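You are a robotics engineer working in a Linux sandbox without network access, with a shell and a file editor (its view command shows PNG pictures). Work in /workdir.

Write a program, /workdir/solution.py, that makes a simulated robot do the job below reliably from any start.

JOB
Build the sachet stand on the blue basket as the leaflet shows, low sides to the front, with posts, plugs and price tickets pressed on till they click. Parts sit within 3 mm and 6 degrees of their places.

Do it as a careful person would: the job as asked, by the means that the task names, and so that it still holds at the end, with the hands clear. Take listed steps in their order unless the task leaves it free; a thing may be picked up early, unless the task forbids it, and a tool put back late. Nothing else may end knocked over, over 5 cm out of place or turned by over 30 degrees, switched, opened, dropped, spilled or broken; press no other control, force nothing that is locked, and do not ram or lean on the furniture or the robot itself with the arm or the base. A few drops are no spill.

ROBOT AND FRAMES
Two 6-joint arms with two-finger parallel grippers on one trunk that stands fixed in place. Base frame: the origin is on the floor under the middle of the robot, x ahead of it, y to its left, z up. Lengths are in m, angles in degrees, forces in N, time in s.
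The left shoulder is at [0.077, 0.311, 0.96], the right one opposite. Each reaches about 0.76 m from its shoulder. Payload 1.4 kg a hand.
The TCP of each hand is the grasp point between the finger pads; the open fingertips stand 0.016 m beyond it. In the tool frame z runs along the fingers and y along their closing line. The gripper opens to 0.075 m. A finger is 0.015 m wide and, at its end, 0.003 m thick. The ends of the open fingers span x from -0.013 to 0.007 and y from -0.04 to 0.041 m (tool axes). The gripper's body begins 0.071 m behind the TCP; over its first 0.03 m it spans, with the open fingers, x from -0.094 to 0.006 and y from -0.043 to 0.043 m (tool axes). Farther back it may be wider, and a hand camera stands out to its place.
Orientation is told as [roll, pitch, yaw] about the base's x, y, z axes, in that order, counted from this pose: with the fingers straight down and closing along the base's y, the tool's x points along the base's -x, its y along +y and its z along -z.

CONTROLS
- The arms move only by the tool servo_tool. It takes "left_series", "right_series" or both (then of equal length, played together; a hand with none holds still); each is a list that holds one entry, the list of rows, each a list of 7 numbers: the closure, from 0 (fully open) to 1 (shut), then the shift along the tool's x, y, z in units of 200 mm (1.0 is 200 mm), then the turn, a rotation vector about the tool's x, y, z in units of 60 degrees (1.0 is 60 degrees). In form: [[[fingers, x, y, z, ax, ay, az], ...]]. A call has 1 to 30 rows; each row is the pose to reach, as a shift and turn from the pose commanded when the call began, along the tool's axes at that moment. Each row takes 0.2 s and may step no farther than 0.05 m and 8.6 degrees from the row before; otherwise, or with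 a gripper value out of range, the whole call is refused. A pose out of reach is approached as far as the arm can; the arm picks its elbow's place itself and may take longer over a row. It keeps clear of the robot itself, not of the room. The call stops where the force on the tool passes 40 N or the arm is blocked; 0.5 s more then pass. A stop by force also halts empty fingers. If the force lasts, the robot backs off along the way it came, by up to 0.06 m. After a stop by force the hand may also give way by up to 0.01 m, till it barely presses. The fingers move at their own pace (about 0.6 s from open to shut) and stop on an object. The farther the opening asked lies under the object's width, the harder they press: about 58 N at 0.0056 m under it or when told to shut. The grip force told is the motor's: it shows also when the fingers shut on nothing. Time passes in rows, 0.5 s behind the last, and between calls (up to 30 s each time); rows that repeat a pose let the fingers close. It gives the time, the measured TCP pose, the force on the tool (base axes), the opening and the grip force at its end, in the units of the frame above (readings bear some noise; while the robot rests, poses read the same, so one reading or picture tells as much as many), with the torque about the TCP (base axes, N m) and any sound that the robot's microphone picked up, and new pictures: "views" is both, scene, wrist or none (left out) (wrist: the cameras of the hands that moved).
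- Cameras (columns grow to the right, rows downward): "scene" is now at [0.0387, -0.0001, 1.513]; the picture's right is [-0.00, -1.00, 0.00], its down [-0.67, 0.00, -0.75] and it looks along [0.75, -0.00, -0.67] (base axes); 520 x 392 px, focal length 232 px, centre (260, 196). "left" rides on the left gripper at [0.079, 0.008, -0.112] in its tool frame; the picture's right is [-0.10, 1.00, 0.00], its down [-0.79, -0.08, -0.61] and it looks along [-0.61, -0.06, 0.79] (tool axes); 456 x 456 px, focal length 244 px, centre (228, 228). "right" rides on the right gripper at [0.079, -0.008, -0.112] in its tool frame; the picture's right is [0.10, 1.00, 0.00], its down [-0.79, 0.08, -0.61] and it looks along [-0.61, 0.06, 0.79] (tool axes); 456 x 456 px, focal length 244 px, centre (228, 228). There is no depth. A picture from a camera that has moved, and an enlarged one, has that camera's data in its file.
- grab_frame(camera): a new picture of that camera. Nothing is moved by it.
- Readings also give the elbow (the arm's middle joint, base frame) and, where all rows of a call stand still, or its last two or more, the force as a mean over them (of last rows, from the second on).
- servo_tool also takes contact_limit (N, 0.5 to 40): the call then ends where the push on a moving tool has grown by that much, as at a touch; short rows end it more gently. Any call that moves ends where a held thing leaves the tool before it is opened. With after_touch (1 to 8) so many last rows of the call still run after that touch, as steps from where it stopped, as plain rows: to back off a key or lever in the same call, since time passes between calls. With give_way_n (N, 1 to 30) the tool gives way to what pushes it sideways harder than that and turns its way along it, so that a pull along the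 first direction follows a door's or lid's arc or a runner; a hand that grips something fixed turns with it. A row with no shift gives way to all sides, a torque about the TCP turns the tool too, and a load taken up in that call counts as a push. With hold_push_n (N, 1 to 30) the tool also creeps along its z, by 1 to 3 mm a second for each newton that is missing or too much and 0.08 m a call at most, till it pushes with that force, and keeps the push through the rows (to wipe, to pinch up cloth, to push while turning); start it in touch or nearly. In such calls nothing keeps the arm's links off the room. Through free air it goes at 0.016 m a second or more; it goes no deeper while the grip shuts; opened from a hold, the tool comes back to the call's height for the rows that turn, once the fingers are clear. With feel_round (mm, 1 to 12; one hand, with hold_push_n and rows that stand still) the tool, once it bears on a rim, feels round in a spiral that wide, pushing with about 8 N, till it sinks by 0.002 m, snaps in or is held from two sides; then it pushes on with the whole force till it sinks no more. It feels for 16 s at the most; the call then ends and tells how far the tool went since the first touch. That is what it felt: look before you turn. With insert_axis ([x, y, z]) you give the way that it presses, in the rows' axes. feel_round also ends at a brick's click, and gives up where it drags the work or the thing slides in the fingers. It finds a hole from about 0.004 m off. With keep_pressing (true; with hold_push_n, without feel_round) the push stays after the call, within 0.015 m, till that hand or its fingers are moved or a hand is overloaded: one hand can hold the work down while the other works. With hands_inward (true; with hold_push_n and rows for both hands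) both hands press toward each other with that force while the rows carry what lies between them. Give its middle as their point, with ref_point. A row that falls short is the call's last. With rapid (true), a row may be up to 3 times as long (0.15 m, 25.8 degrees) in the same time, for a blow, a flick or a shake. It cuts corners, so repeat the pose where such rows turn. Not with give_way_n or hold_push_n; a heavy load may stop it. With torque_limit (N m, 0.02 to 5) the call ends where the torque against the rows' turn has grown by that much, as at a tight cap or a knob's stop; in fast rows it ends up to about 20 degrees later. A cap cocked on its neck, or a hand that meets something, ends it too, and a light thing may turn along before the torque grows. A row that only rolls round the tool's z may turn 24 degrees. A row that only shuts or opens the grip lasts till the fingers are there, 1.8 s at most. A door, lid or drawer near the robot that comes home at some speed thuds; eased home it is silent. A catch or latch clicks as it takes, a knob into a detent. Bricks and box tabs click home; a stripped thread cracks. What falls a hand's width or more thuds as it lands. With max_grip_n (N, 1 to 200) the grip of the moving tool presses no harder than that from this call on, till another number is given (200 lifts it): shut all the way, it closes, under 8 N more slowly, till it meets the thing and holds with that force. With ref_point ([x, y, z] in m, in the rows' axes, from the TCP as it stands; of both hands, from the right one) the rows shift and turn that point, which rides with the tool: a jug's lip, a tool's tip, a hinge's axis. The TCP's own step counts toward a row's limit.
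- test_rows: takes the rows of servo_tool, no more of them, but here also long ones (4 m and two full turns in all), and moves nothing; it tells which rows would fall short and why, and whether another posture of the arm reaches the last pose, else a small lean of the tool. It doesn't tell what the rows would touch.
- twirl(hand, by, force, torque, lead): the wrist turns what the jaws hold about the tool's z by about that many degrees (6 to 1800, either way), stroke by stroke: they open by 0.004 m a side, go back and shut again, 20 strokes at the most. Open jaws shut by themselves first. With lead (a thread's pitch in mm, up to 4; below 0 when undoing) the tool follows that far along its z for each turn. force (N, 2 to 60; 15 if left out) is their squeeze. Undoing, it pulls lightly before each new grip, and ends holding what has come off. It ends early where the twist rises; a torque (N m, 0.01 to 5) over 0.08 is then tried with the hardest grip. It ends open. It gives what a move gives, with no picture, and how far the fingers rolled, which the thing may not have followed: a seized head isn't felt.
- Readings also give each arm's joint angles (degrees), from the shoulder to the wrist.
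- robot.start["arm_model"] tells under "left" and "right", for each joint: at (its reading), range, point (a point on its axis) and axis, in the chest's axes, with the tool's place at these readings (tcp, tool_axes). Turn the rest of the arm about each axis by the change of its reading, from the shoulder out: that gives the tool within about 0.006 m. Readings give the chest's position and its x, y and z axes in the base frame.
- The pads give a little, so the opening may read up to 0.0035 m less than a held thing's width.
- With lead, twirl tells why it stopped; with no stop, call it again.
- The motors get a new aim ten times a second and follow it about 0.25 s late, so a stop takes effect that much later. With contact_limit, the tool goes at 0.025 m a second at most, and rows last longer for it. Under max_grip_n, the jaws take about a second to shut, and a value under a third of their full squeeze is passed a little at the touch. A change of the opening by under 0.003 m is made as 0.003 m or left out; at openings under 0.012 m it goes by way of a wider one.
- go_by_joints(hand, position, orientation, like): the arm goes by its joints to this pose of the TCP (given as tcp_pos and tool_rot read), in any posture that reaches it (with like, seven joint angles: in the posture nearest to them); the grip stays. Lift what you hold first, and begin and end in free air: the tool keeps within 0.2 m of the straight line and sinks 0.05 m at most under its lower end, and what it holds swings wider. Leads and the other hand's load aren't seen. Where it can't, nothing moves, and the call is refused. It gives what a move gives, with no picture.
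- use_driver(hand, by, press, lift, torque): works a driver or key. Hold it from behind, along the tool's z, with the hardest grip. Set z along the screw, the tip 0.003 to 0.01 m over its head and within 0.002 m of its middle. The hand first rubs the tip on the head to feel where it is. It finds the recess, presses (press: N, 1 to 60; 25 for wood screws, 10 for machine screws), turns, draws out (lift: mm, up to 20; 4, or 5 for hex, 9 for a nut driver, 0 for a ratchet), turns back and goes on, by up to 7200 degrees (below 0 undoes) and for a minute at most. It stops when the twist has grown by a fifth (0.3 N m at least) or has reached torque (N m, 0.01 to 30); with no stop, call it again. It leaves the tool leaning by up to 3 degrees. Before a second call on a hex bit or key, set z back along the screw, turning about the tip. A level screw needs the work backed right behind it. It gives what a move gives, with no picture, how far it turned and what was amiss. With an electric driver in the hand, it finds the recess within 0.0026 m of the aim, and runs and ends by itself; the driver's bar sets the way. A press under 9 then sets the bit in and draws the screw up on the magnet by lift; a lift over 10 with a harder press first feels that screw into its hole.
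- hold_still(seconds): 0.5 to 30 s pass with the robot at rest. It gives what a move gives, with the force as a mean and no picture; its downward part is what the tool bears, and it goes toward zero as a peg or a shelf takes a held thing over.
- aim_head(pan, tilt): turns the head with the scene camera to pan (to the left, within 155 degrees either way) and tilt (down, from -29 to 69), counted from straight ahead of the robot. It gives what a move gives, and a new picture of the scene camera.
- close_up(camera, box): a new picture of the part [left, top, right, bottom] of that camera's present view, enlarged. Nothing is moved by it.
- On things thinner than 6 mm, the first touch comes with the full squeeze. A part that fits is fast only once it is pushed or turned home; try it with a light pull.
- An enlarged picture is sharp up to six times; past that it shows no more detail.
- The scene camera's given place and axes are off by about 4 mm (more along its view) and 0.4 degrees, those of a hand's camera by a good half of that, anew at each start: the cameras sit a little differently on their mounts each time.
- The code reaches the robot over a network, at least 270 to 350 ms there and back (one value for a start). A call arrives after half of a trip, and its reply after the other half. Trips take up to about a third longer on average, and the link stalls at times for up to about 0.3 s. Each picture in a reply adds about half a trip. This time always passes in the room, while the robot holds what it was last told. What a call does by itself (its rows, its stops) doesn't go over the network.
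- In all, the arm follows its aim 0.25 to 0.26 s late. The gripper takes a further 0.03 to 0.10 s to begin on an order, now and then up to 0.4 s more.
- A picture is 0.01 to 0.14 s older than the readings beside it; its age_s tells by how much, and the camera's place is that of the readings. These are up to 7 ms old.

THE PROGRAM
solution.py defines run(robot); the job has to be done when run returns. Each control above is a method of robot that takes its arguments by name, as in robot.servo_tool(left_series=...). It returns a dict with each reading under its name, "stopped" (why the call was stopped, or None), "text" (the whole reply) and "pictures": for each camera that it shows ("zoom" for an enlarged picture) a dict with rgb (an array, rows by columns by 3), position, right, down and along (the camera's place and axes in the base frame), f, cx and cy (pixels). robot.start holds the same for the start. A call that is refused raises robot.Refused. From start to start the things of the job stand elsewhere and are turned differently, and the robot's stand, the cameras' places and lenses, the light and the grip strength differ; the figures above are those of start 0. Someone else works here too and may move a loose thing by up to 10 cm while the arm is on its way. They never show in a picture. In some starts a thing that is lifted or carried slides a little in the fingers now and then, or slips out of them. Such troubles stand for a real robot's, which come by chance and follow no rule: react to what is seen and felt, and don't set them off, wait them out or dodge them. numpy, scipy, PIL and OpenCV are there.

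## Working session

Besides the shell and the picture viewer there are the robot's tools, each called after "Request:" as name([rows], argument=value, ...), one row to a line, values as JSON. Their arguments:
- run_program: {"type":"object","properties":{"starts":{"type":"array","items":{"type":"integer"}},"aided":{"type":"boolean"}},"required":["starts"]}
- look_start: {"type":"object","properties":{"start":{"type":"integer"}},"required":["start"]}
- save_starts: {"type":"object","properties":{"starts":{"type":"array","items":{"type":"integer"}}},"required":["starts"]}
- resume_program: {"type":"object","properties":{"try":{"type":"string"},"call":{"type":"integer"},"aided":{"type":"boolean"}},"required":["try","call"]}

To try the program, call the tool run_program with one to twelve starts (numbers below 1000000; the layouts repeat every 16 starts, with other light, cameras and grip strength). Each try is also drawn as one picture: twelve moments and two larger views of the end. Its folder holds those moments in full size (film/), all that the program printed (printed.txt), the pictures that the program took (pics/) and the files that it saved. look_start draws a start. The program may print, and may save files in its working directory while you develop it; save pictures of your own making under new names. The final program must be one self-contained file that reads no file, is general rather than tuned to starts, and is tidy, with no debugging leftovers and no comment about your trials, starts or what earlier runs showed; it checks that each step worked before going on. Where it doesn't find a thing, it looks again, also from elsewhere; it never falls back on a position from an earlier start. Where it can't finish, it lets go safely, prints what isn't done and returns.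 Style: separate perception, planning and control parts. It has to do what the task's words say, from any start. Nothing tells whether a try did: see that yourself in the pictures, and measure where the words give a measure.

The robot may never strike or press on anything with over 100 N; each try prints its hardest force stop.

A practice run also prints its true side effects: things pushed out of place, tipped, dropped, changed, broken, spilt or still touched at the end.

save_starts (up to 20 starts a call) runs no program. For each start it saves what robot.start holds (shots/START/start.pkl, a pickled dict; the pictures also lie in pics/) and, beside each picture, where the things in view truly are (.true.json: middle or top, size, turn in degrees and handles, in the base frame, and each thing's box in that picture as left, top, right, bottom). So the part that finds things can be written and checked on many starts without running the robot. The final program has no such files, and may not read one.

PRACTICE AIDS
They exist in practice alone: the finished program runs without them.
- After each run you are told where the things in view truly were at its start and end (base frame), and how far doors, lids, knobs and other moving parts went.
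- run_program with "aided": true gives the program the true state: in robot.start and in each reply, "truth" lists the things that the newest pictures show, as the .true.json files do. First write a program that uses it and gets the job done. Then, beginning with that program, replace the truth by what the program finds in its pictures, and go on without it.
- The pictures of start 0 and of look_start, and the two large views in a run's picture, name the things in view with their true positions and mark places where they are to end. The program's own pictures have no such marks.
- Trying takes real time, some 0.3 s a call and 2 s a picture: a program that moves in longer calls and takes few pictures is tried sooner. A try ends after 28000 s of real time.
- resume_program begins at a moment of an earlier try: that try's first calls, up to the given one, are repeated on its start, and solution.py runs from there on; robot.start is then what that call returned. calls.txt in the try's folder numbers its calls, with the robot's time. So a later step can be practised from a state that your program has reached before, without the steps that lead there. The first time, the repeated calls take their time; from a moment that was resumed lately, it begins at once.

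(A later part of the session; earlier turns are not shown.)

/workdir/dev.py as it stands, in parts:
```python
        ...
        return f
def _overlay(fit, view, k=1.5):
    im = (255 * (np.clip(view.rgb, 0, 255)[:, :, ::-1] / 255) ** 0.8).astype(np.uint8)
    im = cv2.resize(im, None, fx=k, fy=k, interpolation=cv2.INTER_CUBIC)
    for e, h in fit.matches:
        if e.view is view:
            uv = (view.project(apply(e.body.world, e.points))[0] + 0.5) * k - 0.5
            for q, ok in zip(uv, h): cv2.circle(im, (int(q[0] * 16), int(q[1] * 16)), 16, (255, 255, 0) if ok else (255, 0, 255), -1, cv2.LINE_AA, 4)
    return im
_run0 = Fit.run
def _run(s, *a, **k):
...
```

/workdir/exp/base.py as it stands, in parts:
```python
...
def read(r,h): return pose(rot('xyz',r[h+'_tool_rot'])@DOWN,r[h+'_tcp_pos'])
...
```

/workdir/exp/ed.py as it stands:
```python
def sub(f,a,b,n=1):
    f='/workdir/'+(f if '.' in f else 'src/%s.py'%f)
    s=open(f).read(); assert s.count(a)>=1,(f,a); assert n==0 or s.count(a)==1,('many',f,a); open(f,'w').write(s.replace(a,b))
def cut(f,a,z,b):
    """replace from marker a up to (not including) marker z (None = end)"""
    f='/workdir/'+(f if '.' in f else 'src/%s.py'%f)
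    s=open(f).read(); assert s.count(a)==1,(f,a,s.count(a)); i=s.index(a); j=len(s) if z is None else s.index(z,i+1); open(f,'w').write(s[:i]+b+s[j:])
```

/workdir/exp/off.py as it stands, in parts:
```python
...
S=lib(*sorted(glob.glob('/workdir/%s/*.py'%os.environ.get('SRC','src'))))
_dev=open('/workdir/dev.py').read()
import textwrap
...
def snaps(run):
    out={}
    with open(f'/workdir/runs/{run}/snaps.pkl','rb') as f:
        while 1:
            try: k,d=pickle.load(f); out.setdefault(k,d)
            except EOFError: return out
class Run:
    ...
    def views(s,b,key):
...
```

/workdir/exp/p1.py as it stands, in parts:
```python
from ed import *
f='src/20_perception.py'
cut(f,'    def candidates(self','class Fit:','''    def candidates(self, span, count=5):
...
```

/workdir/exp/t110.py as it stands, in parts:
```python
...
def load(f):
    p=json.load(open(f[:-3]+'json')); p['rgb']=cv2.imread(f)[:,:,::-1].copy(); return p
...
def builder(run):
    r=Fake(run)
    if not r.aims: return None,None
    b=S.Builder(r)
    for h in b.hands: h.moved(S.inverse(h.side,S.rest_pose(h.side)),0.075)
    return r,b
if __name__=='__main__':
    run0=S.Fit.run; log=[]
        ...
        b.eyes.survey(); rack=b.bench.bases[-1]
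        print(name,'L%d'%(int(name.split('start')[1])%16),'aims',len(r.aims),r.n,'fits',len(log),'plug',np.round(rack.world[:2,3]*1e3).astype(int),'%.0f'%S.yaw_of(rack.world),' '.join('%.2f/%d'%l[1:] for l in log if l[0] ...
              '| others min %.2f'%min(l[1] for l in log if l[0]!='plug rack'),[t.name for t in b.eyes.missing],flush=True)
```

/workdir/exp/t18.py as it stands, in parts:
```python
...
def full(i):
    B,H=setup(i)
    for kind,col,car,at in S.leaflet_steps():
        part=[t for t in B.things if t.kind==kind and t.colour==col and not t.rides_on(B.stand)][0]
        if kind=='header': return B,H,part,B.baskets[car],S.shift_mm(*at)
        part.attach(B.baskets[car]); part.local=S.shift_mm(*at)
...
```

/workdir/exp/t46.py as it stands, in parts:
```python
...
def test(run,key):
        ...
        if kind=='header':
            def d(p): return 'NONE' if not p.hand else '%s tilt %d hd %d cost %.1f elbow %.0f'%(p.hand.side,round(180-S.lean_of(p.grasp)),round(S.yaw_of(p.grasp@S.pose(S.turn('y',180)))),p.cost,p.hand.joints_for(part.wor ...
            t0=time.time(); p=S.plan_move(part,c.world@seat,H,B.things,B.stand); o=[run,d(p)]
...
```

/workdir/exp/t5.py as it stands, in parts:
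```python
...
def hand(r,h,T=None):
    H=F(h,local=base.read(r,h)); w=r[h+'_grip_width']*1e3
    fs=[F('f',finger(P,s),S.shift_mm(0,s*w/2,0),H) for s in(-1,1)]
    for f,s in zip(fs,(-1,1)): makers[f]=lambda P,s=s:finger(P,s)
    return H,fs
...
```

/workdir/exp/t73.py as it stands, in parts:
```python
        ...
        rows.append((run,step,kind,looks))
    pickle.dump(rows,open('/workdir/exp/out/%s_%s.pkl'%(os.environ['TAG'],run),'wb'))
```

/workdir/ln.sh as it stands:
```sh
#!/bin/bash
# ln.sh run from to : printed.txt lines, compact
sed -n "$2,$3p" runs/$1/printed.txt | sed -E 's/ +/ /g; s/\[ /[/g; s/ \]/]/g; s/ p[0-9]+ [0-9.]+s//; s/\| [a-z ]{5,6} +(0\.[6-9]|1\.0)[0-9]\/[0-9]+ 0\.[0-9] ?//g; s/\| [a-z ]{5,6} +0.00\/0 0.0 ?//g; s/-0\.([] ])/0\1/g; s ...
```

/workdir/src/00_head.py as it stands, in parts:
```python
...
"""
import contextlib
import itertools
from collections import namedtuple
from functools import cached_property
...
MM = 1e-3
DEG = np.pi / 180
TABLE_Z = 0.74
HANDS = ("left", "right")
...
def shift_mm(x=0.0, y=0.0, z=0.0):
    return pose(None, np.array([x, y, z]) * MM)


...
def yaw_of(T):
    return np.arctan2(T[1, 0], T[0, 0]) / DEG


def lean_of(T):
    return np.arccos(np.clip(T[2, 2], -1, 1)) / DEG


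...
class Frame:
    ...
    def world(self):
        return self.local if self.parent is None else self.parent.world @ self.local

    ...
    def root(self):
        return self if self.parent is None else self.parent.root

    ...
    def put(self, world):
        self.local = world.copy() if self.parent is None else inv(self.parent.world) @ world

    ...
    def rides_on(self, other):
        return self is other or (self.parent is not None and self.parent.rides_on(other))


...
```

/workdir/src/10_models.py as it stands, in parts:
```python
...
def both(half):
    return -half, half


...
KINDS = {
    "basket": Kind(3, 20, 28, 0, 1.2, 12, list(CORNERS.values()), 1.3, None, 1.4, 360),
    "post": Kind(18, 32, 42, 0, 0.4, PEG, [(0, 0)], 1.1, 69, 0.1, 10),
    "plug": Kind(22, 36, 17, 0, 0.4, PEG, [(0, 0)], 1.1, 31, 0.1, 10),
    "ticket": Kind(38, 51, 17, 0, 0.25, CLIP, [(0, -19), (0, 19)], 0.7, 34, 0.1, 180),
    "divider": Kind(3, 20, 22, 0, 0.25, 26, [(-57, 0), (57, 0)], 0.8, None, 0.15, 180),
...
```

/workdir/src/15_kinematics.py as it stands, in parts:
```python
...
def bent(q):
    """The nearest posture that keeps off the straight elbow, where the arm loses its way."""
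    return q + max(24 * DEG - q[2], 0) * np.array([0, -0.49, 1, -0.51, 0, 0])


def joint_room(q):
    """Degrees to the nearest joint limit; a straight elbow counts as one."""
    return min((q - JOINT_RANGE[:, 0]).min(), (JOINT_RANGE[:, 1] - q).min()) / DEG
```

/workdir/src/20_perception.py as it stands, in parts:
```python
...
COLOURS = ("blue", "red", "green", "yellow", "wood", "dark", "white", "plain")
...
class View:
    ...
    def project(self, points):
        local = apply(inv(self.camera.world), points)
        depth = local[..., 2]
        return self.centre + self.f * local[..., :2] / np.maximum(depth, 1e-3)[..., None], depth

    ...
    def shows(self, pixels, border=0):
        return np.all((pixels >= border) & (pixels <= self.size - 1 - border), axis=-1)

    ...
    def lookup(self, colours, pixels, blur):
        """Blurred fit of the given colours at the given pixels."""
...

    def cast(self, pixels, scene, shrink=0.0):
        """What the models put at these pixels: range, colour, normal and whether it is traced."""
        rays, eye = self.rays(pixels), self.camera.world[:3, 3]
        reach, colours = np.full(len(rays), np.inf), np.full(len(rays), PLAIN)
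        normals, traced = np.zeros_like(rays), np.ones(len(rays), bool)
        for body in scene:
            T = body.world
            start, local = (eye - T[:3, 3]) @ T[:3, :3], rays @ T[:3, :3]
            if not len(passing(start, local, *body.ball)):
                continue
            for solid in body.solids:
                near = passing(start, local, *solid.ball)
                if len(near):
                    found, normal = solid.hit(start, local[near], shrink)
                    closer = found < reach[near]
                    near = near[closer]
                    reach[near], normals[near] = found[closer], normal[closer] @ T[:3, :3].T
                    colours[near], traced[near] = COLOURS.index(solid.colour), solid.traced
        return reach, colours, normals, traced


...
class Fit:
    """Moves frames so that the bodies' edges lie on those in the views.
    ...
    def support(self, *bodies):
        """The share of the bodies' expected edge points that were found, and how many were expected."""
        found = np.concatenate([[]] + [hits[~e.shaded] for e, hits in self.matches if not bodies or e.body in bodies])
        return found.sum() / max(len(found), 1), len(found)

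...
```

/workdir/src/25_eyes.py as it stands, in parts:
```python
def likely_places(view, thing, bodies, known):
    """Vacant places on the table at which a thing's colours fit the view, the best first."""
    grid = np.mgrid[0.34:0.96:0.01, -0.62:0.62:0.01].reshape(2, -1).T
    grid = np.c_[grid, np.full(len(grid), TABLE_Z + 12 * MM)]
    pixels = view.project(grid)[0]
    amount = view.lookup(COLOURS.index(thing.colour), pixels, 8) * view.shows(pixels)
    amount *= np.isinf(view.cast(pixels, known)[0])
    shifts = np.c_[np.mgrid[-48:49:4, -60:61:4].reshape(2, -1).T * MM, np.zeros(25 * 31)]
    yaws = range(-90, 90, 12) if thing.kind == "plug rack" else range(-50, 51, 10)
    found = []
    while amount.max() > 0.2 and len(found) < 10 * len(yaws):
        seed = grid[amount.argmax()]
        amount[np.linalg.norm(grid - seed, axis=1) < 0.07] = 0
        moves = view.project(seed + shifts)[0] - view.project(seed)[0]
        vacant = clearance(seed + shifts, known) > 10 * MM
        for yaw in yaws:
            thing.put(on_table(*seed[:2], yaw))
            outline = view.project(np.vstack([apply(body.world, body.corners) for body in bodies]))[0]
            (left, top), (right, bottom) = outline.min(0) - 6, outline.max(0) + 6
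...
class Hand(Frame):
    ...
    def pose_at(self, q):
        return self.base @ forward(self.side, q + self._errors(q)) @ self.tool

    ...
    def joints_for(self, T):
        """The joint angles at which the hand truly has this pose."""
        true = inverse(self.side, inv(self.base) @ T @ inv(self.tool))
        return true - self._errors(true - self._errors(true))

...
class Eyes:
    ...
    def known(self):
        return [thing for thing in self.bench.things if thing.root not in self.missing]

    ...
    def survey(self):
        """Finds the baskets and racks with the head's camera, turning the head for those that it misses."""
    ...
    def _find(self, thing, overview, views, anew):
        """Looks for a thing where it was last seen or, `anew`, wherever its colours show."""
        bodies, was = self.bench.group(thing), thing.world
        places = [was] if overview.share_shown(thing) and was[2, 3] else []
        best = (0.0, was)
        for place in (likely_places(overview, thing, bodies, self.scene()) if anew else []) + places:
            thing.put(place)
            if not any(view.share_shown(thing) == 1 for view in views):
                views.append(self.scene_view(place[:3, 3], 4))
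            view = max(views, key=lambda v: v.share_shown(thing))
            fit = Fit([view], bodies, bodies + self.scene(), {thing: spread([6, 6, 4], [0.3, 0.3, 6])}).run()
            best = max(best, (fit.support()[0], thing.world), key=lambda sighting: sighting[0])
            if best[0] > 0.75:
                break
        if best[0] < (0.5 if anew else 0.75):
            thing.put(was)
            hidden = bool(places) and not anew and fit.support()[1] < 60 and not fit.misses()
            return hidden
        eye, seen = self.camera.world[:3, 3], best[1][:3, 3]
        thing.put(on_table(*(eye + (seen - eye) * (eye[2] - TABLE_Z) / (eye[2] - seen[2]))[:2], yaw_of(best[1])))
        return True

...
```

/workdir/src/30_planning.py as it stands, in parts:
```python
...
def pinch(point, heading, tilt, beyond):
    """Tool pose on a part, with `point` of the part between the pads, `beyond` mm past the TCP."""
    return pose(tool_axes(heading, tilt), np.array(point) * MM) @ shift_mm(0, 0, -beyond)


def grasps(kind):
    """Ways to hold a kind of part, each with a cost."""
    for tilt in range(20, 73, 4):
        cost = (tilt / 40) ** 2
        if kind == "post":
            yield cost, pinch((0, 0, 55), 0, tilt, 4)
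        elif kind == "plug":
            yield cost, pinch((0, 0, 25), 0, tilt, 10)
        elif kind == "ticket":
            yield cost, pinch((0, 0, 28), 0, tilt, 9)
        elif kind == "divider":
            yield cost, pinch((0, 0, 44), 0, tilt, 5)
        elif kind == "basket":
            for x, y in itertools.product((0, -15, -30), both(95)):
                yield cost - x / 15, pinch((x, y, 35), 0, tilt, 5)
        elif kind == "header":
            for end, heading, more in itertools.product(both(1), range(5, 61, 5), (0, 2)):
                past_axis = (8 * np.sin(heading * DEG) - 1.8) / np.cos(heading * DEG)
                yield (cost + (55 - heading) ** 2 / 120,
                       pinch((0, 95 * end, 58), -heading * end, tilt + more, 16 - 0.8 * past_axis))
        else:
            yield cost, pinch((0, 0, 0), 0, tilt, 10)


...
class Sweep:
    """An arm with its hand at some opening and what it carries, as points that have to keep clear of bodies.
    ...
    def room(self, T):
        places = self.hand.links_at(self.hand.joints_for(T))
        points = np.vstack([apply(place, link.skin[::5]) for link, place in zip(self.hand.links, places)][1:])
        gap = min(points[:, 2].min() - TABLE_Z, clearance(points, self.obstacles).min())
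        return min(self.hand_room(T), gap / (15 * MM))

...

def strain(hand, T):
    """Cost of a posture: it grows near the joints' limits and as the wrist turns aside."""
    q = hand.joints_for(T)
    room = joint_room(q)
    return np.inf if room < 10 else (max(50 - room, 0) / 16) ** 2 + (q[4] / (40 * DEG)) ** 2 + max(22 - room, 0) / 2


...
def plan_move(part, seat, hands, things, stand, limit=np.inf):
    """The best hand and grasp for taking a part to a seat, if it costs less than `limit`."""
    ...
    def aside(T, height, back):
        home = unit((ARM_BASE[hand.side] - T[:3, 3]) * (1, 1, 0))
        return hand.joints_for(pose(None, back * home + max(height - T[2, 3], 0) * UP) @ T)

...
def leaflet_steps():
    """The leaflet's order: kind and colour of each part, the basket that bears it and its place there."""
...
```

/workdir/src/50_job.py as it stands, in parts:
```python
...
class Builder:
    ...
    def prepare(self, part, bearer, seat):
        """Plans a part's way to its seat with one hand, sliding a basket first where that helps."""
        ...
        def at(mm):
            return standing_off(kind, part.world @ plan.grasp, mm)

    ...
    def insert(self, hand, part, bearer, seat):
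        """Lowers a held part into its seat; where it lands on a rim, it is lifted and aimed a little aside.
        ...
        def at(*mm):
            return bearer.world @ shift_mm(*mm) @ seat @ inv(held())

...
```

View /tmp/m.png

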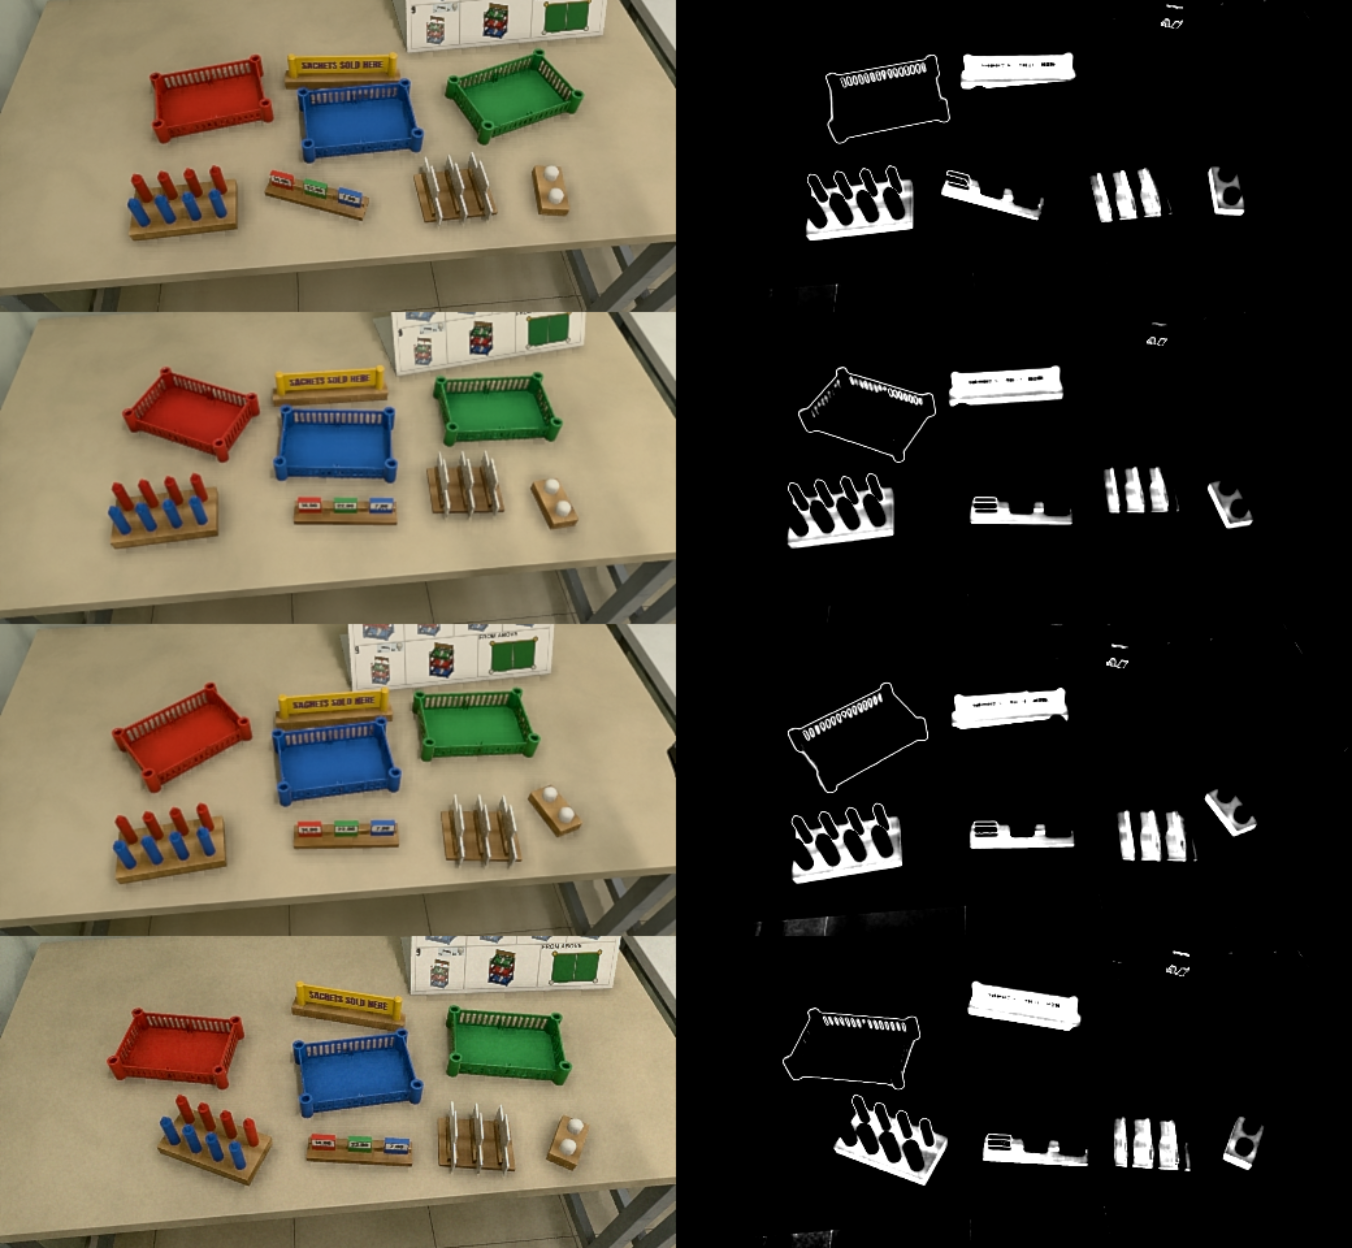

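```bash
cd /workdir && cat > /tmp/e.py <<'E'
import sys; sys.path.insert(0,'/workdir/exp')
from ed import *
sub('25_eyes','''    """Vacant places on the table at which a thing's colours fit the view, the best first."""
    grid = np.mgrid[0.34:0.96:0.01, -0.62:0.62:0.01].reshape(2, -1).T
    grid = np.c_[grid, np.full(len(grid), TABLE_Z + 12 * MM)]
    pixels = view.project(grid)[0]
    amount = view.lookup(COLOURS.index(thing.colour), pixels, 8) * view.shows(pixels)
    amount *= np.isinf(view.cast(pixels, known)[0])
''','''    """Vacant places on the table at which a thing's colours fit the view, the best first."""
    view = view.without(known)
    grid = np.mgrid[0.34:0.96:0.01, -0.62:0.62:0.01].reshape(2, -1).T
    grid = np.c_[grid, np.full(len(grid), TABLE_Z + 12 * MM)]
    pixels = view.project(grid)[0]
    amount = view.lookup(COLOURS.index(thing.colour), pixels, 8) * view.shows(pixels)
''')
sub('25_eyes','while amount.max() > 0.2 and','while amount.max() > 0.12 and')
sub('25_eyes','''            best = max(best, (fit.support()[0], thing.world), key=lambda sighting: sighting[0])
''','''            share, expected = fit.support()
            best = max(best, (share * min(expected / 40, 1), thing.world), key=lambda sighting: sighting[0])
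''')
sub('20_perception','''    def cast(self, pixels, scene, shrink=0.0):''','''    def without(self, scene):
        """This view with all that the models cover painted black."""
        pixels = np.mgrid[:self.size[0]:2, :self.size[1]:2].T
        free = np.isinf(self.cast(pixels.reshape(-1, 2) + 0.5, scene)[0]).reshape(pixels.shape[:2])
        rest = copy.copy(self)
        rest.rgb, rest._maps = self.rgb * cv2.resize(np.uint8(free), self.size.tolist())[..., None], {}
        return rest

    def cast(self, pixels, scene, shrink=0.0):''')
sub('00_head','import contextlib\n','import contextlib\nimport copy\n')
E
./py /tmp/e.py; cat > exp/t112.py <<'E'
from t110 import *
exec(_dev[_dev.index('def _overlay'):_dev.index('_run0 = Fit.run')],S.__dict__) if (_dev:=open('/workdir/dev.py').read()) else 0
run0=S.Fit.run; ims=[]
def run(s,*a,**k):
    before=s.frames[0].world.copy(); run0(s,*a,**k)
    if len(s.frames)==1 and s.frames[0].name=='plug rack':
        im=S._overlay(s,s.views[0],3); c=(s.views[0].project(s.frames[0].world[:3,3])[0]*3).astype(int)
        ims.append(cv2.getRectSubPix(im,(330,330),(float(c[0]),float(c[1])))); print(np.round(before[:2,3]*1e3),S.yaw_of(before),'->',np.round(s.frames[0].world[:3,3]*1e3),S.yaw_of(s.frames[0].world),s.support())
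    return s
S.Fit.run=run
for name in sys.argv[1:]:
    r,b=builder(name); b.eyes.survey()
ims+=[0*ims[0]]*(-len(ims)%4)
cv2.imwrite('/tmp/m.png',np.vstack([np.hstack(ims[k:k+4]) for k in range(0,len(ims),4)]))
E
time ./py exp/t112.py 039_start112 039_start103 039_start102
```

```text
[ 472. -388.] -78.0 -> [ 475. -392.  735.] -84.73297557273432 (np.float64(0.7402597402597403), 77)
[ 472. -388.] -90.0 -> [ 474. -391.  735.] -84.86468414186317 (np.float64(0.7532467532467533), 77)
[ 474. -386.] 78.0 -> [ 474. -385.  738.] 80.64044859756137 (np.float64(0.9761904761904762), 84)
[ 494. -402.] -90.0 -> [ 497. -404.  738.] -85.36465306517749 (np.float64(0.7916666666666666), 72)
real	0m44.579s
user	0m38.087s
sys	0m6.140s
```

View /tmp/m.png

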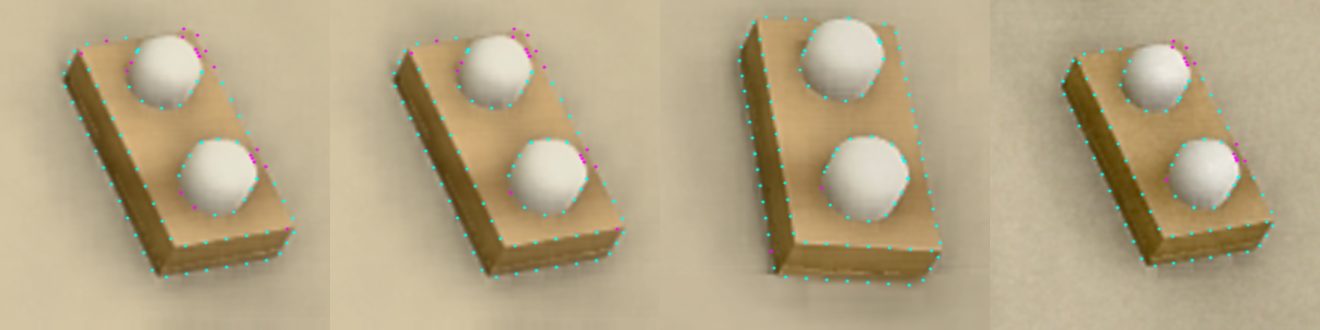

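```bash
cd /workdir; (./py exp/t110.py runs/0{31,34,36,39}_* > /tmp/survey2.txt 2>&1 &) ; ./ln.sh 041_start108 404 430 | cut -c1-170; ./ln.sh 041_start106 493 520 | cut -c1-170; cat > exp/t113.py <<'E'
"""what a slide was planned to give and what it gave"""
from off import *
import time
steps=list(S.leaflet_steps())
def setup(R,key):
    b=R.builder(key); kind,colour,bearer,at=steps[b.done]
    part=min([t for t in b.bench.things if (t.kind,t.colour)==(kind,colour) and not t.rides_on(b.bench.stand)],key=lambda p:p.world[1,3])
    return b,part,b.bench.baskets[bearer],S.shift_mm(*at)
def where(b): return np.round(b.bench.stand.world[:2,3]*1e3),round(S.yaw_of(b.bench.stand.world),1)
def show(plan,part): return 'cost %.1f'%plan.cost+(' %s tilt %.0f q %s'%(plan.hand.side,180-S.lean_of(plan.grasp),np.round(plan.hand.joints_for(part.world@plan.source_turn@plan.grasp)/S.DEG)) if plan.hand else '')
if __name__=='__main__':
    R=Run(sys.argv[1])
    for key in sys.argv[2:]:
        b,part,B,seat=setup(R,key); t=time.time()
        print(key,part.name,np.round(part.world[:3,3]*1e3),'stand',where(b),show(S.plan_move(part,B.world@seat,b.hands,b.eyes.known(),B.root),part))
        b.slide=lambda s: s.handle.parent.put(s.goal)
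        plan=b.prepare(part,B,seat); print('   ->',where(b),show(plan,part),'%.0f s'%(time.time()-t))
E
grep -n -A8 "step 15 white divider call 580" runs/041_start108/printed.txt | grep -o "fit[0-9]* c[0-9]*"; grep -n -A8 "step 18 yellow header call 699" runs/041_start106/printed.txt | grep -o "fit[0-9]* c[0-9]*"
```

```text
=== step 15 white divider call 580 time 1361.6 cpu 83
 hold left blue pillar tilt 68 hd 0 [-9 0 4] w 18 q [-34 44 116 -46 -20 -7]
 fit114 c584 0.78/352 | left [-0.4 -0.1 0.2][0.1 -0.1 0.1] | post r 0.51/39 0.4 
 settle 1 [-0.5 0.1 -0.3] [0.2 -0.2 -0.1]
 fit115 c587 0.76/323 | left [-0.4 0.5 0][-0.1 0 -0.1] | header 0.50/4 0.3 | post r 0.44/32 0.1 
 settle 1 [0.6 0.2 1] [0 0 0.1]
 width 0.0168
 fit116 c595 0.93/921 | left [0.7 0.5 0.1][0 0.1 -0.1] | blue b 0.91/650 1.2 
no hand can take the white divider; looking again
 fit123 c602 0.98/1187 | scene camera [0 0.1 0.1][0 0 0] 
 survey: missing []
=== step 15 white divider call 602 time 1424.7 cpu 91
 hold left blue pillar tilt 68 hd 0 [-9 0 4] w 18 q [-32 44 115 -47 -15 -5]
 fit124 c606 0.83/392 | left [0 0.3 0][0 0 0] | ticket 0.87/30 1.1 
 settle 1 [-1.3 -1 -0.2] [-0.2 0 0]
 fit125 c609 0.75/324 | left [-0.3 -0.5 -0.1][0.1 0 0] | post r 0.46/41 0.4 
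 settle 1 [0.6 -0.7 1.4] [-0.2 -0.2 -0.1]
 width 0.0168
 fit126 c617 0.93/860 | left [0.3 0.6 -0.1][-0.1 0 -0.1] | blue b 0.91/586 3.3 | ticket 0.96/98 1.1 
 hold right white divider tilt 64 hd 0 [-4 0 46] w 3 q [16 39 128 -45 18 13]
 fit127 c623 0.85/360 | right [-1.2 -0.3 0.1][0.1 -0.1 -0.2] 
=== step 18 yellow header call 699 time 1645.2 cpu 91
 hold left blue pillar tilt 68 hd 0 [-9 0 4] w 18 q [-33 47 109 -43 -14 -4]
 fit137 c705 0.88/384 | left [-0.7 0.2 0.2][0.2 -0.2 -0.1] 
 settle 2 [0.2 0 -0.5] [0.2 0 -0.2]
 fit138 c709 0.84/337 | left [0.1 -0.9 -0.5][0 0 0] 
 settle 1 [-0.5 -0.6 0] [0.1 0 -0.1]
 width 0.0166
 fit139 c722 0.92/953 | left [0.6 1.2 0.7][-0.1 0.1 0.2] | blue b 0.90/714 25.3 | ticket 1.00/37 1.1 
no hand can take the yellow header; looking again
 fit142 c729 1.00/78 | post r 1.00/78 1.2
 fit145 c729 1.00/39 | plug r 1.00/39 1.2
 fit146 c729 0.97/933 | scene camera [0 0 0][0 0 0] 
 survey: missing []
=== step 18 yellow header call 729 time 1777.0 cpu 137
 hold left blue pillar tilt 68 hd 0 [-9 0 4] w 18 q [-46 61 78 -23 -30 -12]
 fit147 c734 0.88/399 | left [-0.1 -0.1 0.1][0 -0.1 0] 
 settle 1 [-0.4 -1.2 -0.1] [-0.2 -0.5 -0.4]
 fit148 c737 0.88/349 | left [-0.1 -0.4 -0.3][0 -0.1 0] 
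 settle 1 [-0.1 0.1 1.3] [0.1 0.1 0.3]
 width 0.0166
 fit149 c747 0.92/936 | left [0.5 0.6 0.3][0 0 0] 
 hold right yellow header tilt 74 hd -30 [-12 102 62] w 16 q [29 80 43 -17 27 12]
 fit150 c755 0.93/192 | right [2 2.7 -1.1][-0.3 0 -0.3] 
 settle 1 [0 0 -0.3] [0.4 0.2 -0.2]
fit114 c584
fit115 c587
fit116 c595
fit137 c705
fit138 c709
fit139 c722
```

```bash
cd /workdir && ./py exp/t113.py 041_start108 step15 fit124 fit127 step18; ./py exp/t113.py 041_start106 step18 fit147 fit150
```

```text
step15 white divider [ 535. -218.  748.] stand (array([609., -66.]), np.float64(-2.1)) cost inf
   -> (array([624., -46.]), np.float64(-2.1)) cost 4.5 right tilt 64 q [ 16.  39. 128. -46.  18.  14.] 6 s
fit124 white divider [ 535. -217.  748.] stand (array([613., -61.]), np.float64(-5.2)) cost inf
   -> (array([628., -41.]), np.float64(-5.2)) cost 4.6 right tilt 64 q [ 16.  39. 128. -46.  18.  13.] 7 s
fit127 white divider [ 535. -217.  748.] stand (array([617., -53.]), np.float64(-8.8)) cost 11.0 right tilt 64 q [ 16.  39. 128. -45.  18.  13.]
   -> (array([617., -53.]), np.float64(-8.8)) cost 11.0 right tilt 64 q [ 16.  39. 128. -45.  18.  13.] 0 s
step18 yellow header [790. -85. 748.] stand (array([617., -53.]), np.float64(-9.8)) cost inf
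   -> (array([602., -33.]), np.float64(-9.8)) cost 41.4 right tilt 74 q [ 9. 88. 27. -6. -4.  3.] 11 s
step18 yellow header [787. -90. 748.] stand (array([619., -70.]), np.float64(1.2)) cost inf
   -> (array([ 619., -210.]), np.float64(1.2)) cost 15.7 right tilt 72 q [ 28.  77.  48. -18.  21.  10.] 47 s
fit147 yellow header [788. -89. 748.] stand (array([ 646., -179.]), np.float64(15.5)) cost inf
   -> (array([ 646., -219.]), np.float64(15.5)) cost 12.3 right tilt 70 q [29. 81. 36. -7. 26. 14.] 14 s
fit150 yellow header [788. -89. 748.] stand (array([ 656., -202.]), np.float64(17.8)) cost 17.0 right tilt 74 q [ 29.  80.  43. -17.  27.  12.]
   -> (array([ 656., -222.]), np.float64(17.8)) cost 12.3 right tilt 70 q [29. 81. 36. -7. 26. 14.] 9 s
```

```bash
cd /workdir && grep -n -A14 "step 18 yellow" runs/041_start108/printed.txt | cut -c1-150 | tail -8; cat > exp/t114.py <<'E'
from t113 import *
R=Run(sys.argv[1]); b,part,B,seat=setup(R,sys.argv[2]); side=sys.argv[3]; end=int(sys.argv[4])
hand=b.hands[S.HANDS.index(side)]; kind=S.KINDS['header']; others=[t for t in b.eyes.known() if t is not part]
print('errors',hand.state[:6]/S.DEG,where(b),part.world[:3,3]*1e3)
src=S.Sweep(hand,kind.opening*S.MM,others,shunned=b.bench.stand); free=S.Sweep(hand,kind.opening*S.MM,[part.root]); st=S.Sweep(hand,kind.opening*S.MM,others)
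for z in (58,61):
  for tilt in (72,74,76,78):
    out=[]
    for heading in eval(sys.argv[5]):
        past=(8*np.sin(heading*S.DEG)-1.8)/np.cos(heading*S.DEG); g=S.pinch((0,95*end,z),-heading*end,tilt,16-.8*past)
        T=part.world@g; U=B.world@seat@g
        out.append('h%d e%3.0f r%5.2f/%5.2f s%5.2f'%(heading,hand.joints_for(T)[2]/S.DEG,free.room(T),src.room(T),st.room(U)))
    print(z,tilt,' | '.join(out))
E
k=$(grep -A1 "hold right yellow header" runs/041_start108/printed.txt | grep -o "fit[0-9]*" | head -1); ./py exp/t114.py 041_start108 $k right -1 "(5,10,15,20,25)"
```

```text
536-   fit162 c768 p200 1.3s 0.90/922 | left [-0.1  0.2  0.7][ 0.  -0.   0.1] | blue b 0.91/702 5.4 | header 1.00/7 0.8 | post r 0.68/60 0.3 | ticket 
537-   hold right yellow header tilt 74 hd 10 [-15. -98.  63.] w 16 q [  7.  89.  25.  -4. -10.   2.]
538-   fit163 c775 p201 0.1s 0.97/76 | right [-1.1  0.5  1.2][ 0.1 -0.2 -0. ] | header 0.97/76 3.8
539-   settle 1 [ 0.2  1.  -1.3] [-0.1  0.1  0. ]
540-   fit164 c778 p202 0.0s 0.86/130 | right [0.2 0.2 0.3][-0. -0.  0.] | header 0.86/130 0.5
541-   settle 2 [-0.4  0.1 -0.9] [-0.   0.1 -0.1]
542-   width 0.0143
543-   fit165 c786 p204 0.7s 0.97/510 | right [-0.5 -1.2 -0.1][ 0.2  0.  -0. ] | grip [-1.9  1.   1. ][-0.5  1.9  0.1] 0.96/57 | blue b 0.98/387 0.1 |
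errors [ 0.08 -0.12  0.39 -4.23 -0.57 -4.06] (array([604., -40.]), np.float64(-8.4)) [789.77 -84.91 748.08]
58 72 h5 e 22 r 0.88/ 0.30 s 0.66 | h10 e 13 r 0.87/ 0.79 s 0.94 | h15 e 13 r 0.86/ 0.86 s 1.23 | h20 e 13 r 0.85/ 0.85 s 1.63 | h25 e 13 r 0.83/ 0.83 s 1.89
58 74 h5 e 29 r 0.41/ 0.28 s 0.67 | h10 e 25 r 0.40/ 0.40 s 0.87 | h15 e 13 r 0.39/ 0.39 s 1.29 | h20 e 13 r 0.38/ 0.38 s 1.52 | h25 e 13 r 0.38/ 0.38 s 1.90
58 76 h5 e 33 r-0.05/-0.05 s 0.66 | h10 e 30 r-0.05/-0.05 s 0.88 | h15 e 22 r-0.06/-0.06 s 1.22 | h20 e 13 r-0.07/-0.07 s 1.51 | h25 e 13 r-0.08/-0.08 s 1.88
58 78 h5 e 36 r-0.50/-0.50 s 0.61 | h10 e 33 r-0.50/-0.50 s 0.91 | h15 e 27 r-0.51/-0.51 s 1.10 | h20 e 13 r-0.52/-0.52 s 1.60 | h25 e 13 r-0.52/-0.52 s 1.79
61 72 h5 e 22 r 1.13/ 0.25 s 0.68 | h10 e 13 r 1.12/ 0.67 s 0.89 | h15 e 13 r 1.11/ 1.11 s 1.30 | h20 e 13 r 1.10/ 1.10 s 1.51 | h25 e 13 r 1.08/ 1.08 s 1.92
61 74 h5 e 29 r 0.66/ 0.33 s 0.58 | h10 e 25 r 0.65/ 0.65 s 0.91 | h15 e 13 r 0.64/ 0.64 s 1.16 | h20 e 13 r 0.63/ 0.63 s 1.52 | h25 e 13 r 0.63/ 0.63 s 1.93
61 76 h5 e 34 r 0.20/ 0.20 s 0.57 | h10 e 30 r 0.20/ 0.20 s 0.85 | h15 e 23 r 0.19/ 0.19 s 1.15 | h20 e 13 r 0.18/ 0.18 s 1.57 | h25 e 13 r 0.17/ 0.17 s 1.75
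61 78 h5 e 37 r-0.25/-0.25 s 0.61 | h10 e 34 r-0.25/-0.25 s 0.86 | h15 e 28 r-0.26/-0.26 s 1.27 | h20 e 13 r-0.27/-0.27 s 1.43 | h25 e 13 r-0.27/-0.27 s 1.95
```

```bash
cd /workdir && cat > exp/t115.py <<'E'
from t113 import *
R=Run(sys.argv[1])
for dx in eval(sys.argv[3]):
    b,part,B,seat=setup(R,sys.argv[2]); part.root.put(S.shift_mm(dx)@part.root.world); t=time.time()
    free=S.plan_move(part,B.world@seat,b.hands,[part.root],B.root)
    b.slide=lambda s: s.handle.parent.put(s.goal)
    plan=b.prepare(part,B,seat); print(dx,np.round(part.world[:3,3]*1e3,1),'free',show(free,part),'->',where(b),show(plan,part),plan.hand and np.round(plan.grasp[:3,3]*1e3),'%.0f s'%(time.time()-t),flush=True)
E
./py exp/t115.py 041_start108 step18 "(0,1,2,3,4)"; cat > /tmp/t.py <<'E'
from off import *
for r in sorted(glob.glob('/workdir/runs/0[234]*/snaps.pkl')):
    run=r.split('/')[-2]; sn=snaps(run)
    if 'step16' in sn and run[:3] in ('023','024','027','034','041'):
        d=sn['step16']; import json
        T=json.load(open('/workdir/shots/%d/pics/000_scene.true.json'%(int(run.split('start')[1])%16)))['things']; h=[t for t in T if t['name']=='header sign'][0]['centre']
        print(run,*[np.round(h_[0]['state'][:6]/S.DEG,1) for h_ in d['hands']],'base',np.round(d['hands'][1][0]['state'][12:15]*1e3),'hdr-true',np.round((d['things'][3][0][:2,3]-h[:2])*1e3))
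E
./py /tmp/t.py | tail -28
```

```text
0 [790.4 -84.6 748.1] free cost 22.1 left tilt 72 q [-22.  88.  26.  -6.   0.   2.] -> (array([602., -33.]), np.float64(-9.8)) cost 41.4 right tilt 74 q [ 9. 88. 27. -6. -4.  3.] [-16. -96.  63.] 11 s
1 [791.4 -84.6 748.1] free cost 24.5 left tilt 74 q [-22.  87.  30. -11.   0.   2.] -> (array([602., -33.]), np.float64(-9.8)) cost 42.9 right tilt 74 q [ 9. 89. 25. -5. -4.  3.] [-16. -96.  63.] 10 s
2 [792.4 -84.6 748.1] free cost 25.6 left tilt 74 q [-22.  87.  28. -11.   0.   2.] -> (array([617., -53.]), np.float64(-9.8)) cost inf None 5 s
3 [793.4 -84.6 748.1] free cost 26.8 left tilt 74 q [-22.  88.  27. -10.   0.   2.] -> (array([617., -53.]), np.float64(-9.8)) cost inf None 4 s
4 [794.4 -84.6 748.1] free cost 28.3 left tilt 74 q [-22.  89.  25.  -9.   0.   2.] -> (array([617., -53.]), np.float64(-9.8)) cost inf None 4 s
024_start56 [-0.  -0.2  1.   0.2  1.  -0.1] [ 0.3  0.3  1.1 -0.6  2.6 -4.7] base [ 2. -1.  8.] hdr-true [  1. -13.]
027_start160 [-0.1  0.8  0.6  1.5  0.7  2.9] [-1.   0.6 -0.2  0.7 -2.  -0.9] base [12.  3.  4.] hdr-true [12.  1.]
027_start161 [-0.4  0.9 -0.9  5.6 -0.6 -3.2] [-0.1  0.8  0.5  0.3  0.6 -2.6] base [ 0.  0. 10.] hdr-true [-3. -4.]
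027_start162 [ 0.4  0.3 -0.1 -1.3  0.6 -1.2] [ 0.3  0.6  0.3  1.2 -0.1  1.2] base [6. 0. 5.] hdr-true [-1.  4.]
027_start163 [ 0.2  0.2  0.3 -1.3  0.7 -0.6] [-0.5  0.8 -0.2  1.5 -0.4  2.2] base [ 1. -4.  5.] hdr-true [-4. -6.]
027_start164 [-0.4 -1.6  2.8 -6.   0.2  1.5] [ 0.3  1.1  0.2  3.4  0.8 -0.4] base [13.  1.  8.] hdr-true [-3.  2.]
027_start165 [-0.5 -0.1  0.4 -3.2 -0.4 -0.4] [-0.7  0.7  0.2  3.  -1.4  1.6] base [ 8. -4.  5.] hdr-true [-3. -6.]
027_start166 [-0.5  0.4  0.   1.6 -1.4  1.6] [-0.2  0.2  0.3 -0.8 -0.2  0.6] base [-11.   1.   4.] hdr-true [-4.  0.]
027_start168 [ 0.4 -0.3  1.1  0.1  0.9 -0.1] [ 0.9  0.1  1.4 -0.7  2.5 -4.4] base [-0.  5.  8.] hdr-true [-3.  2.]
027_start169 [ 0.3  0.1 -0.1 -1.8  1.7 -3.2] [0.4 0.7 0.2 2.2 2.2 1.4] base [5. 6. 5.] hdr-true [-3.  3.]
027_start171 [ 0.4 -0.1  0.9 -1.3  1.5  0.5] [-0.5  0.3  0.4  1.8 -0.7 -2.7] base [3. 7. 5.] hdr-true [-5.  4.]
027_start172 [-0.2  0.4  0.8  0.2 -0.5 -2.7] [ 0.2 -0.7  1.3 -4.3 -0.1 -4. ] base [-18.  -1.   1.] hdr-true [-3.  2.]
027_start173 [ 0.8  0.5  0.8  1.2  1.8 -0.6] [-0.2  0.6  0.1 -2.6 -0.7 -2.7] base [-12.   1.   7.] hdr-true [-0.  2.]
034_start77 [ 0.7  0.5  1.1  0.9  1.7 -0.7] [-0.2  0.3  0.4 -2.9 -0.9 -3. ] base [-12.   6.   5.] hdr-true [-1.  7.]
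034_start78 [-0.3  0.   0.1 -2.5  0.2  2.5] [-1.2 -1.3  2.2 -5.3 -2.1 -0.5] base [-29.  -3.   2.] hdr-true [-15.  -7.]
034_start79 [ 0.2 -0.1  0.9 -0.1 -0.2  0.3] [ 0.4  0.8  0.1 -0.1  0.5  1. ] base [2. 6. 8.] hdr-true [-1. 11.]
034_start80 [-0.2  0.8  0.7  1.6  0.5  2.5] [-1.   0.3  0.2  0.4 -2.  -1.2] base [ 6. -2.  3.] hdr-true [ 5. -3.]
034_start81 [-0.3  0.7 -0.6  5.3 -0.5 -3.2] [-0.   0.7  0.5  0.4  1.  -2.9] base [10.  1.  8.] hdr-true [ 5. -4.]
034_start82 [ 0.2  0.1  0.3 -1.5  0.7 -1.3] [ 0.   0.6  0.1  1.2 -0.   1.2] base [4. 2. 4.] hdr-true [0. 3.]
034_start83 [ 0.5  0.1  0.2 -1.2  0.9 -0.4] [-0.1  0.5  0.4  1.2 -0.3  2.1] base [11. -5.  5.] hdr-true [ 6. -2.]
034_start84 [-0.5 -1.7  2.9 -6.1  0.2  1.7] [ 0.3  0.9  0.3  3.2  0.6 -0.7] base [18.  2.  7.] hdr-true [3. 4.]
034_start85 [-0.3 -0.1  0.4 -3.5 -0.5 -0.2] [-0.6  0.6  0.3  3.2 -1.1  1.9] base [17. -5.  5.] hdr-true [ 4. -5.]
034_start86 [-0.5  0.3  0.2  1.3 -1.2  1.4] [-0.2  0.2  0.3 -0.6 -0.2  0.5] base [-4. -3.  4.] hdr-true [ 1. -4.]
034_start87 [ 0.9  0.6 -0.   2.7  3.2  1.6] [-0.1  0.2  0.7 -0.2 -0.1  1. ] base [-3. -3.  5.] hdr-true [-6. -3.]
034_start88 [ 0.  -0.2  1.   0.2  0.7 -0.3] [ 0.5  0.4  1.2 -0.9  2.4 -4.6] base [0. 4. 8.] hdr-true [-1. -4.]
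041_start103 [0.5 0.6 0.2 2.4 3.4 1.7] [-0.6  0.2  0.6 -0.3 -0.4  1. ] base [ 3. -5.  5.] hdr-true [ 2. -9.]
041_start106 [ 0.2  0.   0.4 -1.   0.9 -1.8] [ 0.4  0.7  0.3  3.   1.9 -1.7] base [14.  7.  6.] hdr-true [-0.  4.]
041_start108 [-0.3  0.4  0.8  0.  -0.5 -2.6] [ 0.  -0.4  0.7 -4.1 -0.6 -4.4] base [-8. -9.  0.] hdr-true [ 9. -8.]
```

```bash
cd /workdir && sort -k2,2V /tmp/survey2.txt | awk '{print $1,$2,$4,$5,$7,$9,$10,$11,$12,$13,$14,$15,$16,$17,$18,$19}' | cut -c5-110; grep -n "joint_room\|bent(" src/*.py | cut -c1-150
```

```text
start65 L1 1 1 8 [ 490 -413] -58 0.91/69 | others min 0.90 [] 
start66 L2 1 1 8 [ 453 -388] -85 0.93/84 | others min 0.90 [] 
start67 L3 1 1 8 [ 480 -389] -72 0.98/95 | others min 0.88 [] 
start68 L4 1 1 8 [ 482 -423] 63 0.96/81 | others min 0.81 [] 
start69 L5 1 1 8 [ 443 -394] -70 0.95/91 | others min 0.85 [] 
start70 L6 1 1 8 [ 489 -400] -85 0.83/93 | others min 0.88 [] 
start71 L7 1 1 8 [ 463 -372] 81 0.96/89 | others min 0.92 [] 
start72 L8 1 1 8 [ 493 -404] -72 0.90/68 | others min 0.91 [] 
start73 L9 1 1 8 [ 466 -390] 75 1.00/97 | others min 0.92 [] 
start74 L10 1 1 11 [ 469 -406] -77 0.90/91 | others min 0.73 [] 
start75 L11 1 1 8 [ 454 -396] -54 0.91/77 | others min 0.93 [] 
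start76 L12 1 1 8 [ 500 -384] 65 0.92/78 | others min 0.87 [] 
src/15_kinematics.py:50:def bent(q):
src/15_kinematics.py:55:def joint_room(q):
src/30_planning.py:88:    room = joint_room(q)
src/30_planning.py:110:        if joint_room(sweep.hand.joints_for(way[-1])) > 6 and sweep.hand_room(way[0]) > 0.15:
src/30_planning.py:197:        if joint_room(second.hand.joints_for(way[1])) > 10 and min(rooms) > 1:
src/30_planning.py:210:            if free and joint_room(hand.joints_for(T)) > 15 and sweep.room(T) > 1.5:
src/30_planning.py:290:        if min(map(joint_room, vias)) > 5:
src/30_planning.py:313:        if joint_room(q) > 5 and sweep.passes([branch[-1], q], wanted):
src/40_control.py:38:            batch = np.clip([bent(q) for q in commands[first:first + 30]], *JOINT_RANGE.T)
src/40_control.py:84:        if min(map(joint_room, route)) < -5:
src/50_job.py:226:        if joint_room(hand.joints_for(at(0))) < 5:
```

```bash
cd /workdir && cat > /tmp/e.py <<'E'
import sys; sys.path.insert(0,'/workdir/exp')
from ed import *
sub('30_planning','''def strain(hand, T):
    """Cost of a posture: it grows near the joints' limits and as the wrist turns aside."""
    q = hand.joints_for(T)
    room = joint_room(q)
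    return np.inf if room < 10 else (max(50 - room, 0) / 16) ** 2 + (q[4] / (40 * DEG)) ** 2 + max(22 - room, 0) / 2
''','''def shortfall(hand, T):
    """By how many mm a hand misses a pose while its elbow keeps off the straight."""
    return np.linalg.norm((hand.pose_at(bent(hand.joints_for(T))) - T)[:3, 3]) / MM


def strain(hand, T):
    """Cost of a posture: it grows near the joints' limits, at the end of the reach and as the wrist turns aside."""
    q = bent(hand.joints_for(T))
    room = joint_room(q)
    if room < 9.9 or (short := shortfall(hand, T) if room < 10.1 else 0) > 3:
        return np.inf
    return (max(50 - room, 0) / 16) ** 2 + max(22 - room, 0) / 2 + 10 * short + (q[4] / (40 * DEG)) ** 2
''')
sub('30_planning','''            for end, heading, more in itertools.product(both(1), range(5, 61, 5), (0, 2)):
                past_axis = (8 * np.sin(heading * DEG) - 1.8) / np.cos(heading * DEG)
                yield (cost + (55 - heading) ** 2 / 120,
                       pinch((0, 95 * end, 58), -heading * end, tilt + more, 16 - 0.8 * past_axis))
''','''            for end, heading, (more, up) in itertools.product(both(1), range(5, 61, 5), ((0, 0), (2, 0), (3, 2))):
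                past_axis = (8 * np.sin(heading * DEG) - 1.8) / np.cos(heading * DEG)
                yield (cost + (55 - heading) ** 2 / 120 + 2 * up,
                       pinch((0, 95 * end, 58 + up), -heading * end, tilt + more, 16 - 0.8 * past_axis))
''')
sub('50_job','''        if joint_room(hand.joints_for(at(0))) < 5:
''','''        if joint_room(bent(hand.joints_for(at(0)))) < 5 or shortfall(hand, at(0)) > 1.2 + 0.3 * self.setbacks:
''')
E
./py /tmp/e.py; timeout 560 ./py exp/t115.py 041_start108 step18 "(-2,0,2,4,6)"
```

```text
-2 [788.4 -84.6 748.1] free cost 19.5 left tilt 72 q [-22.  86.  29.  -8.   0.   2.] -> (array([557., -73.]), np.float64(-9.8)) cost 24.1 left tilt 74 q [-19.  88.  27. -10.  12.   6.] [ -9. 103.  61.] 24 s
0 [790.4 -84.6 748.1] free cost 22.1 left tilt 72 q [-22.  88.  26.  -6.   0.   2.] -> (array([557., -73.]), np.float64(-9.8)) cost 29.8 left tilt 74 q [-19.  90.  23.  -8.  12.   6.] [ -9. 103.  61.] 23 s
2 [792.4 -84.6 748.1] free cost 25.6 left tilt 74 q [-22.  87.  28. -11.   0.   2.] -> (array([617., -33.]), np.float64(-9.8)) cost 46.9 right tilt 75 q [ 9. 88. 27. -7. -4.  3.] [-16. -96.  64.] 21 s
4 [794.4 -84.6 748.1] free cost 28.3 left tilt 74 q [-22.  89.  25.  -9.   0.   2.] -> (array([617., -33.]), np.float64(-9.8)) cost 55.5 right tilt 75 q [ 9. 90. 22. -4. -4.  3.] [-16. -96.  64.] 19 s
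6 [796.4 -84.6 748.1] free cost 42.9 left tilt 74 q [-22.  91.  20.  -6.   0.   2.] -> (array([617., -33.]), np.float64(-9.8)) cost 76.4 right tilt 75 q [ 9. 95. 13.  0. -4.  3.] [-16. -96.  64.] 18 s
```

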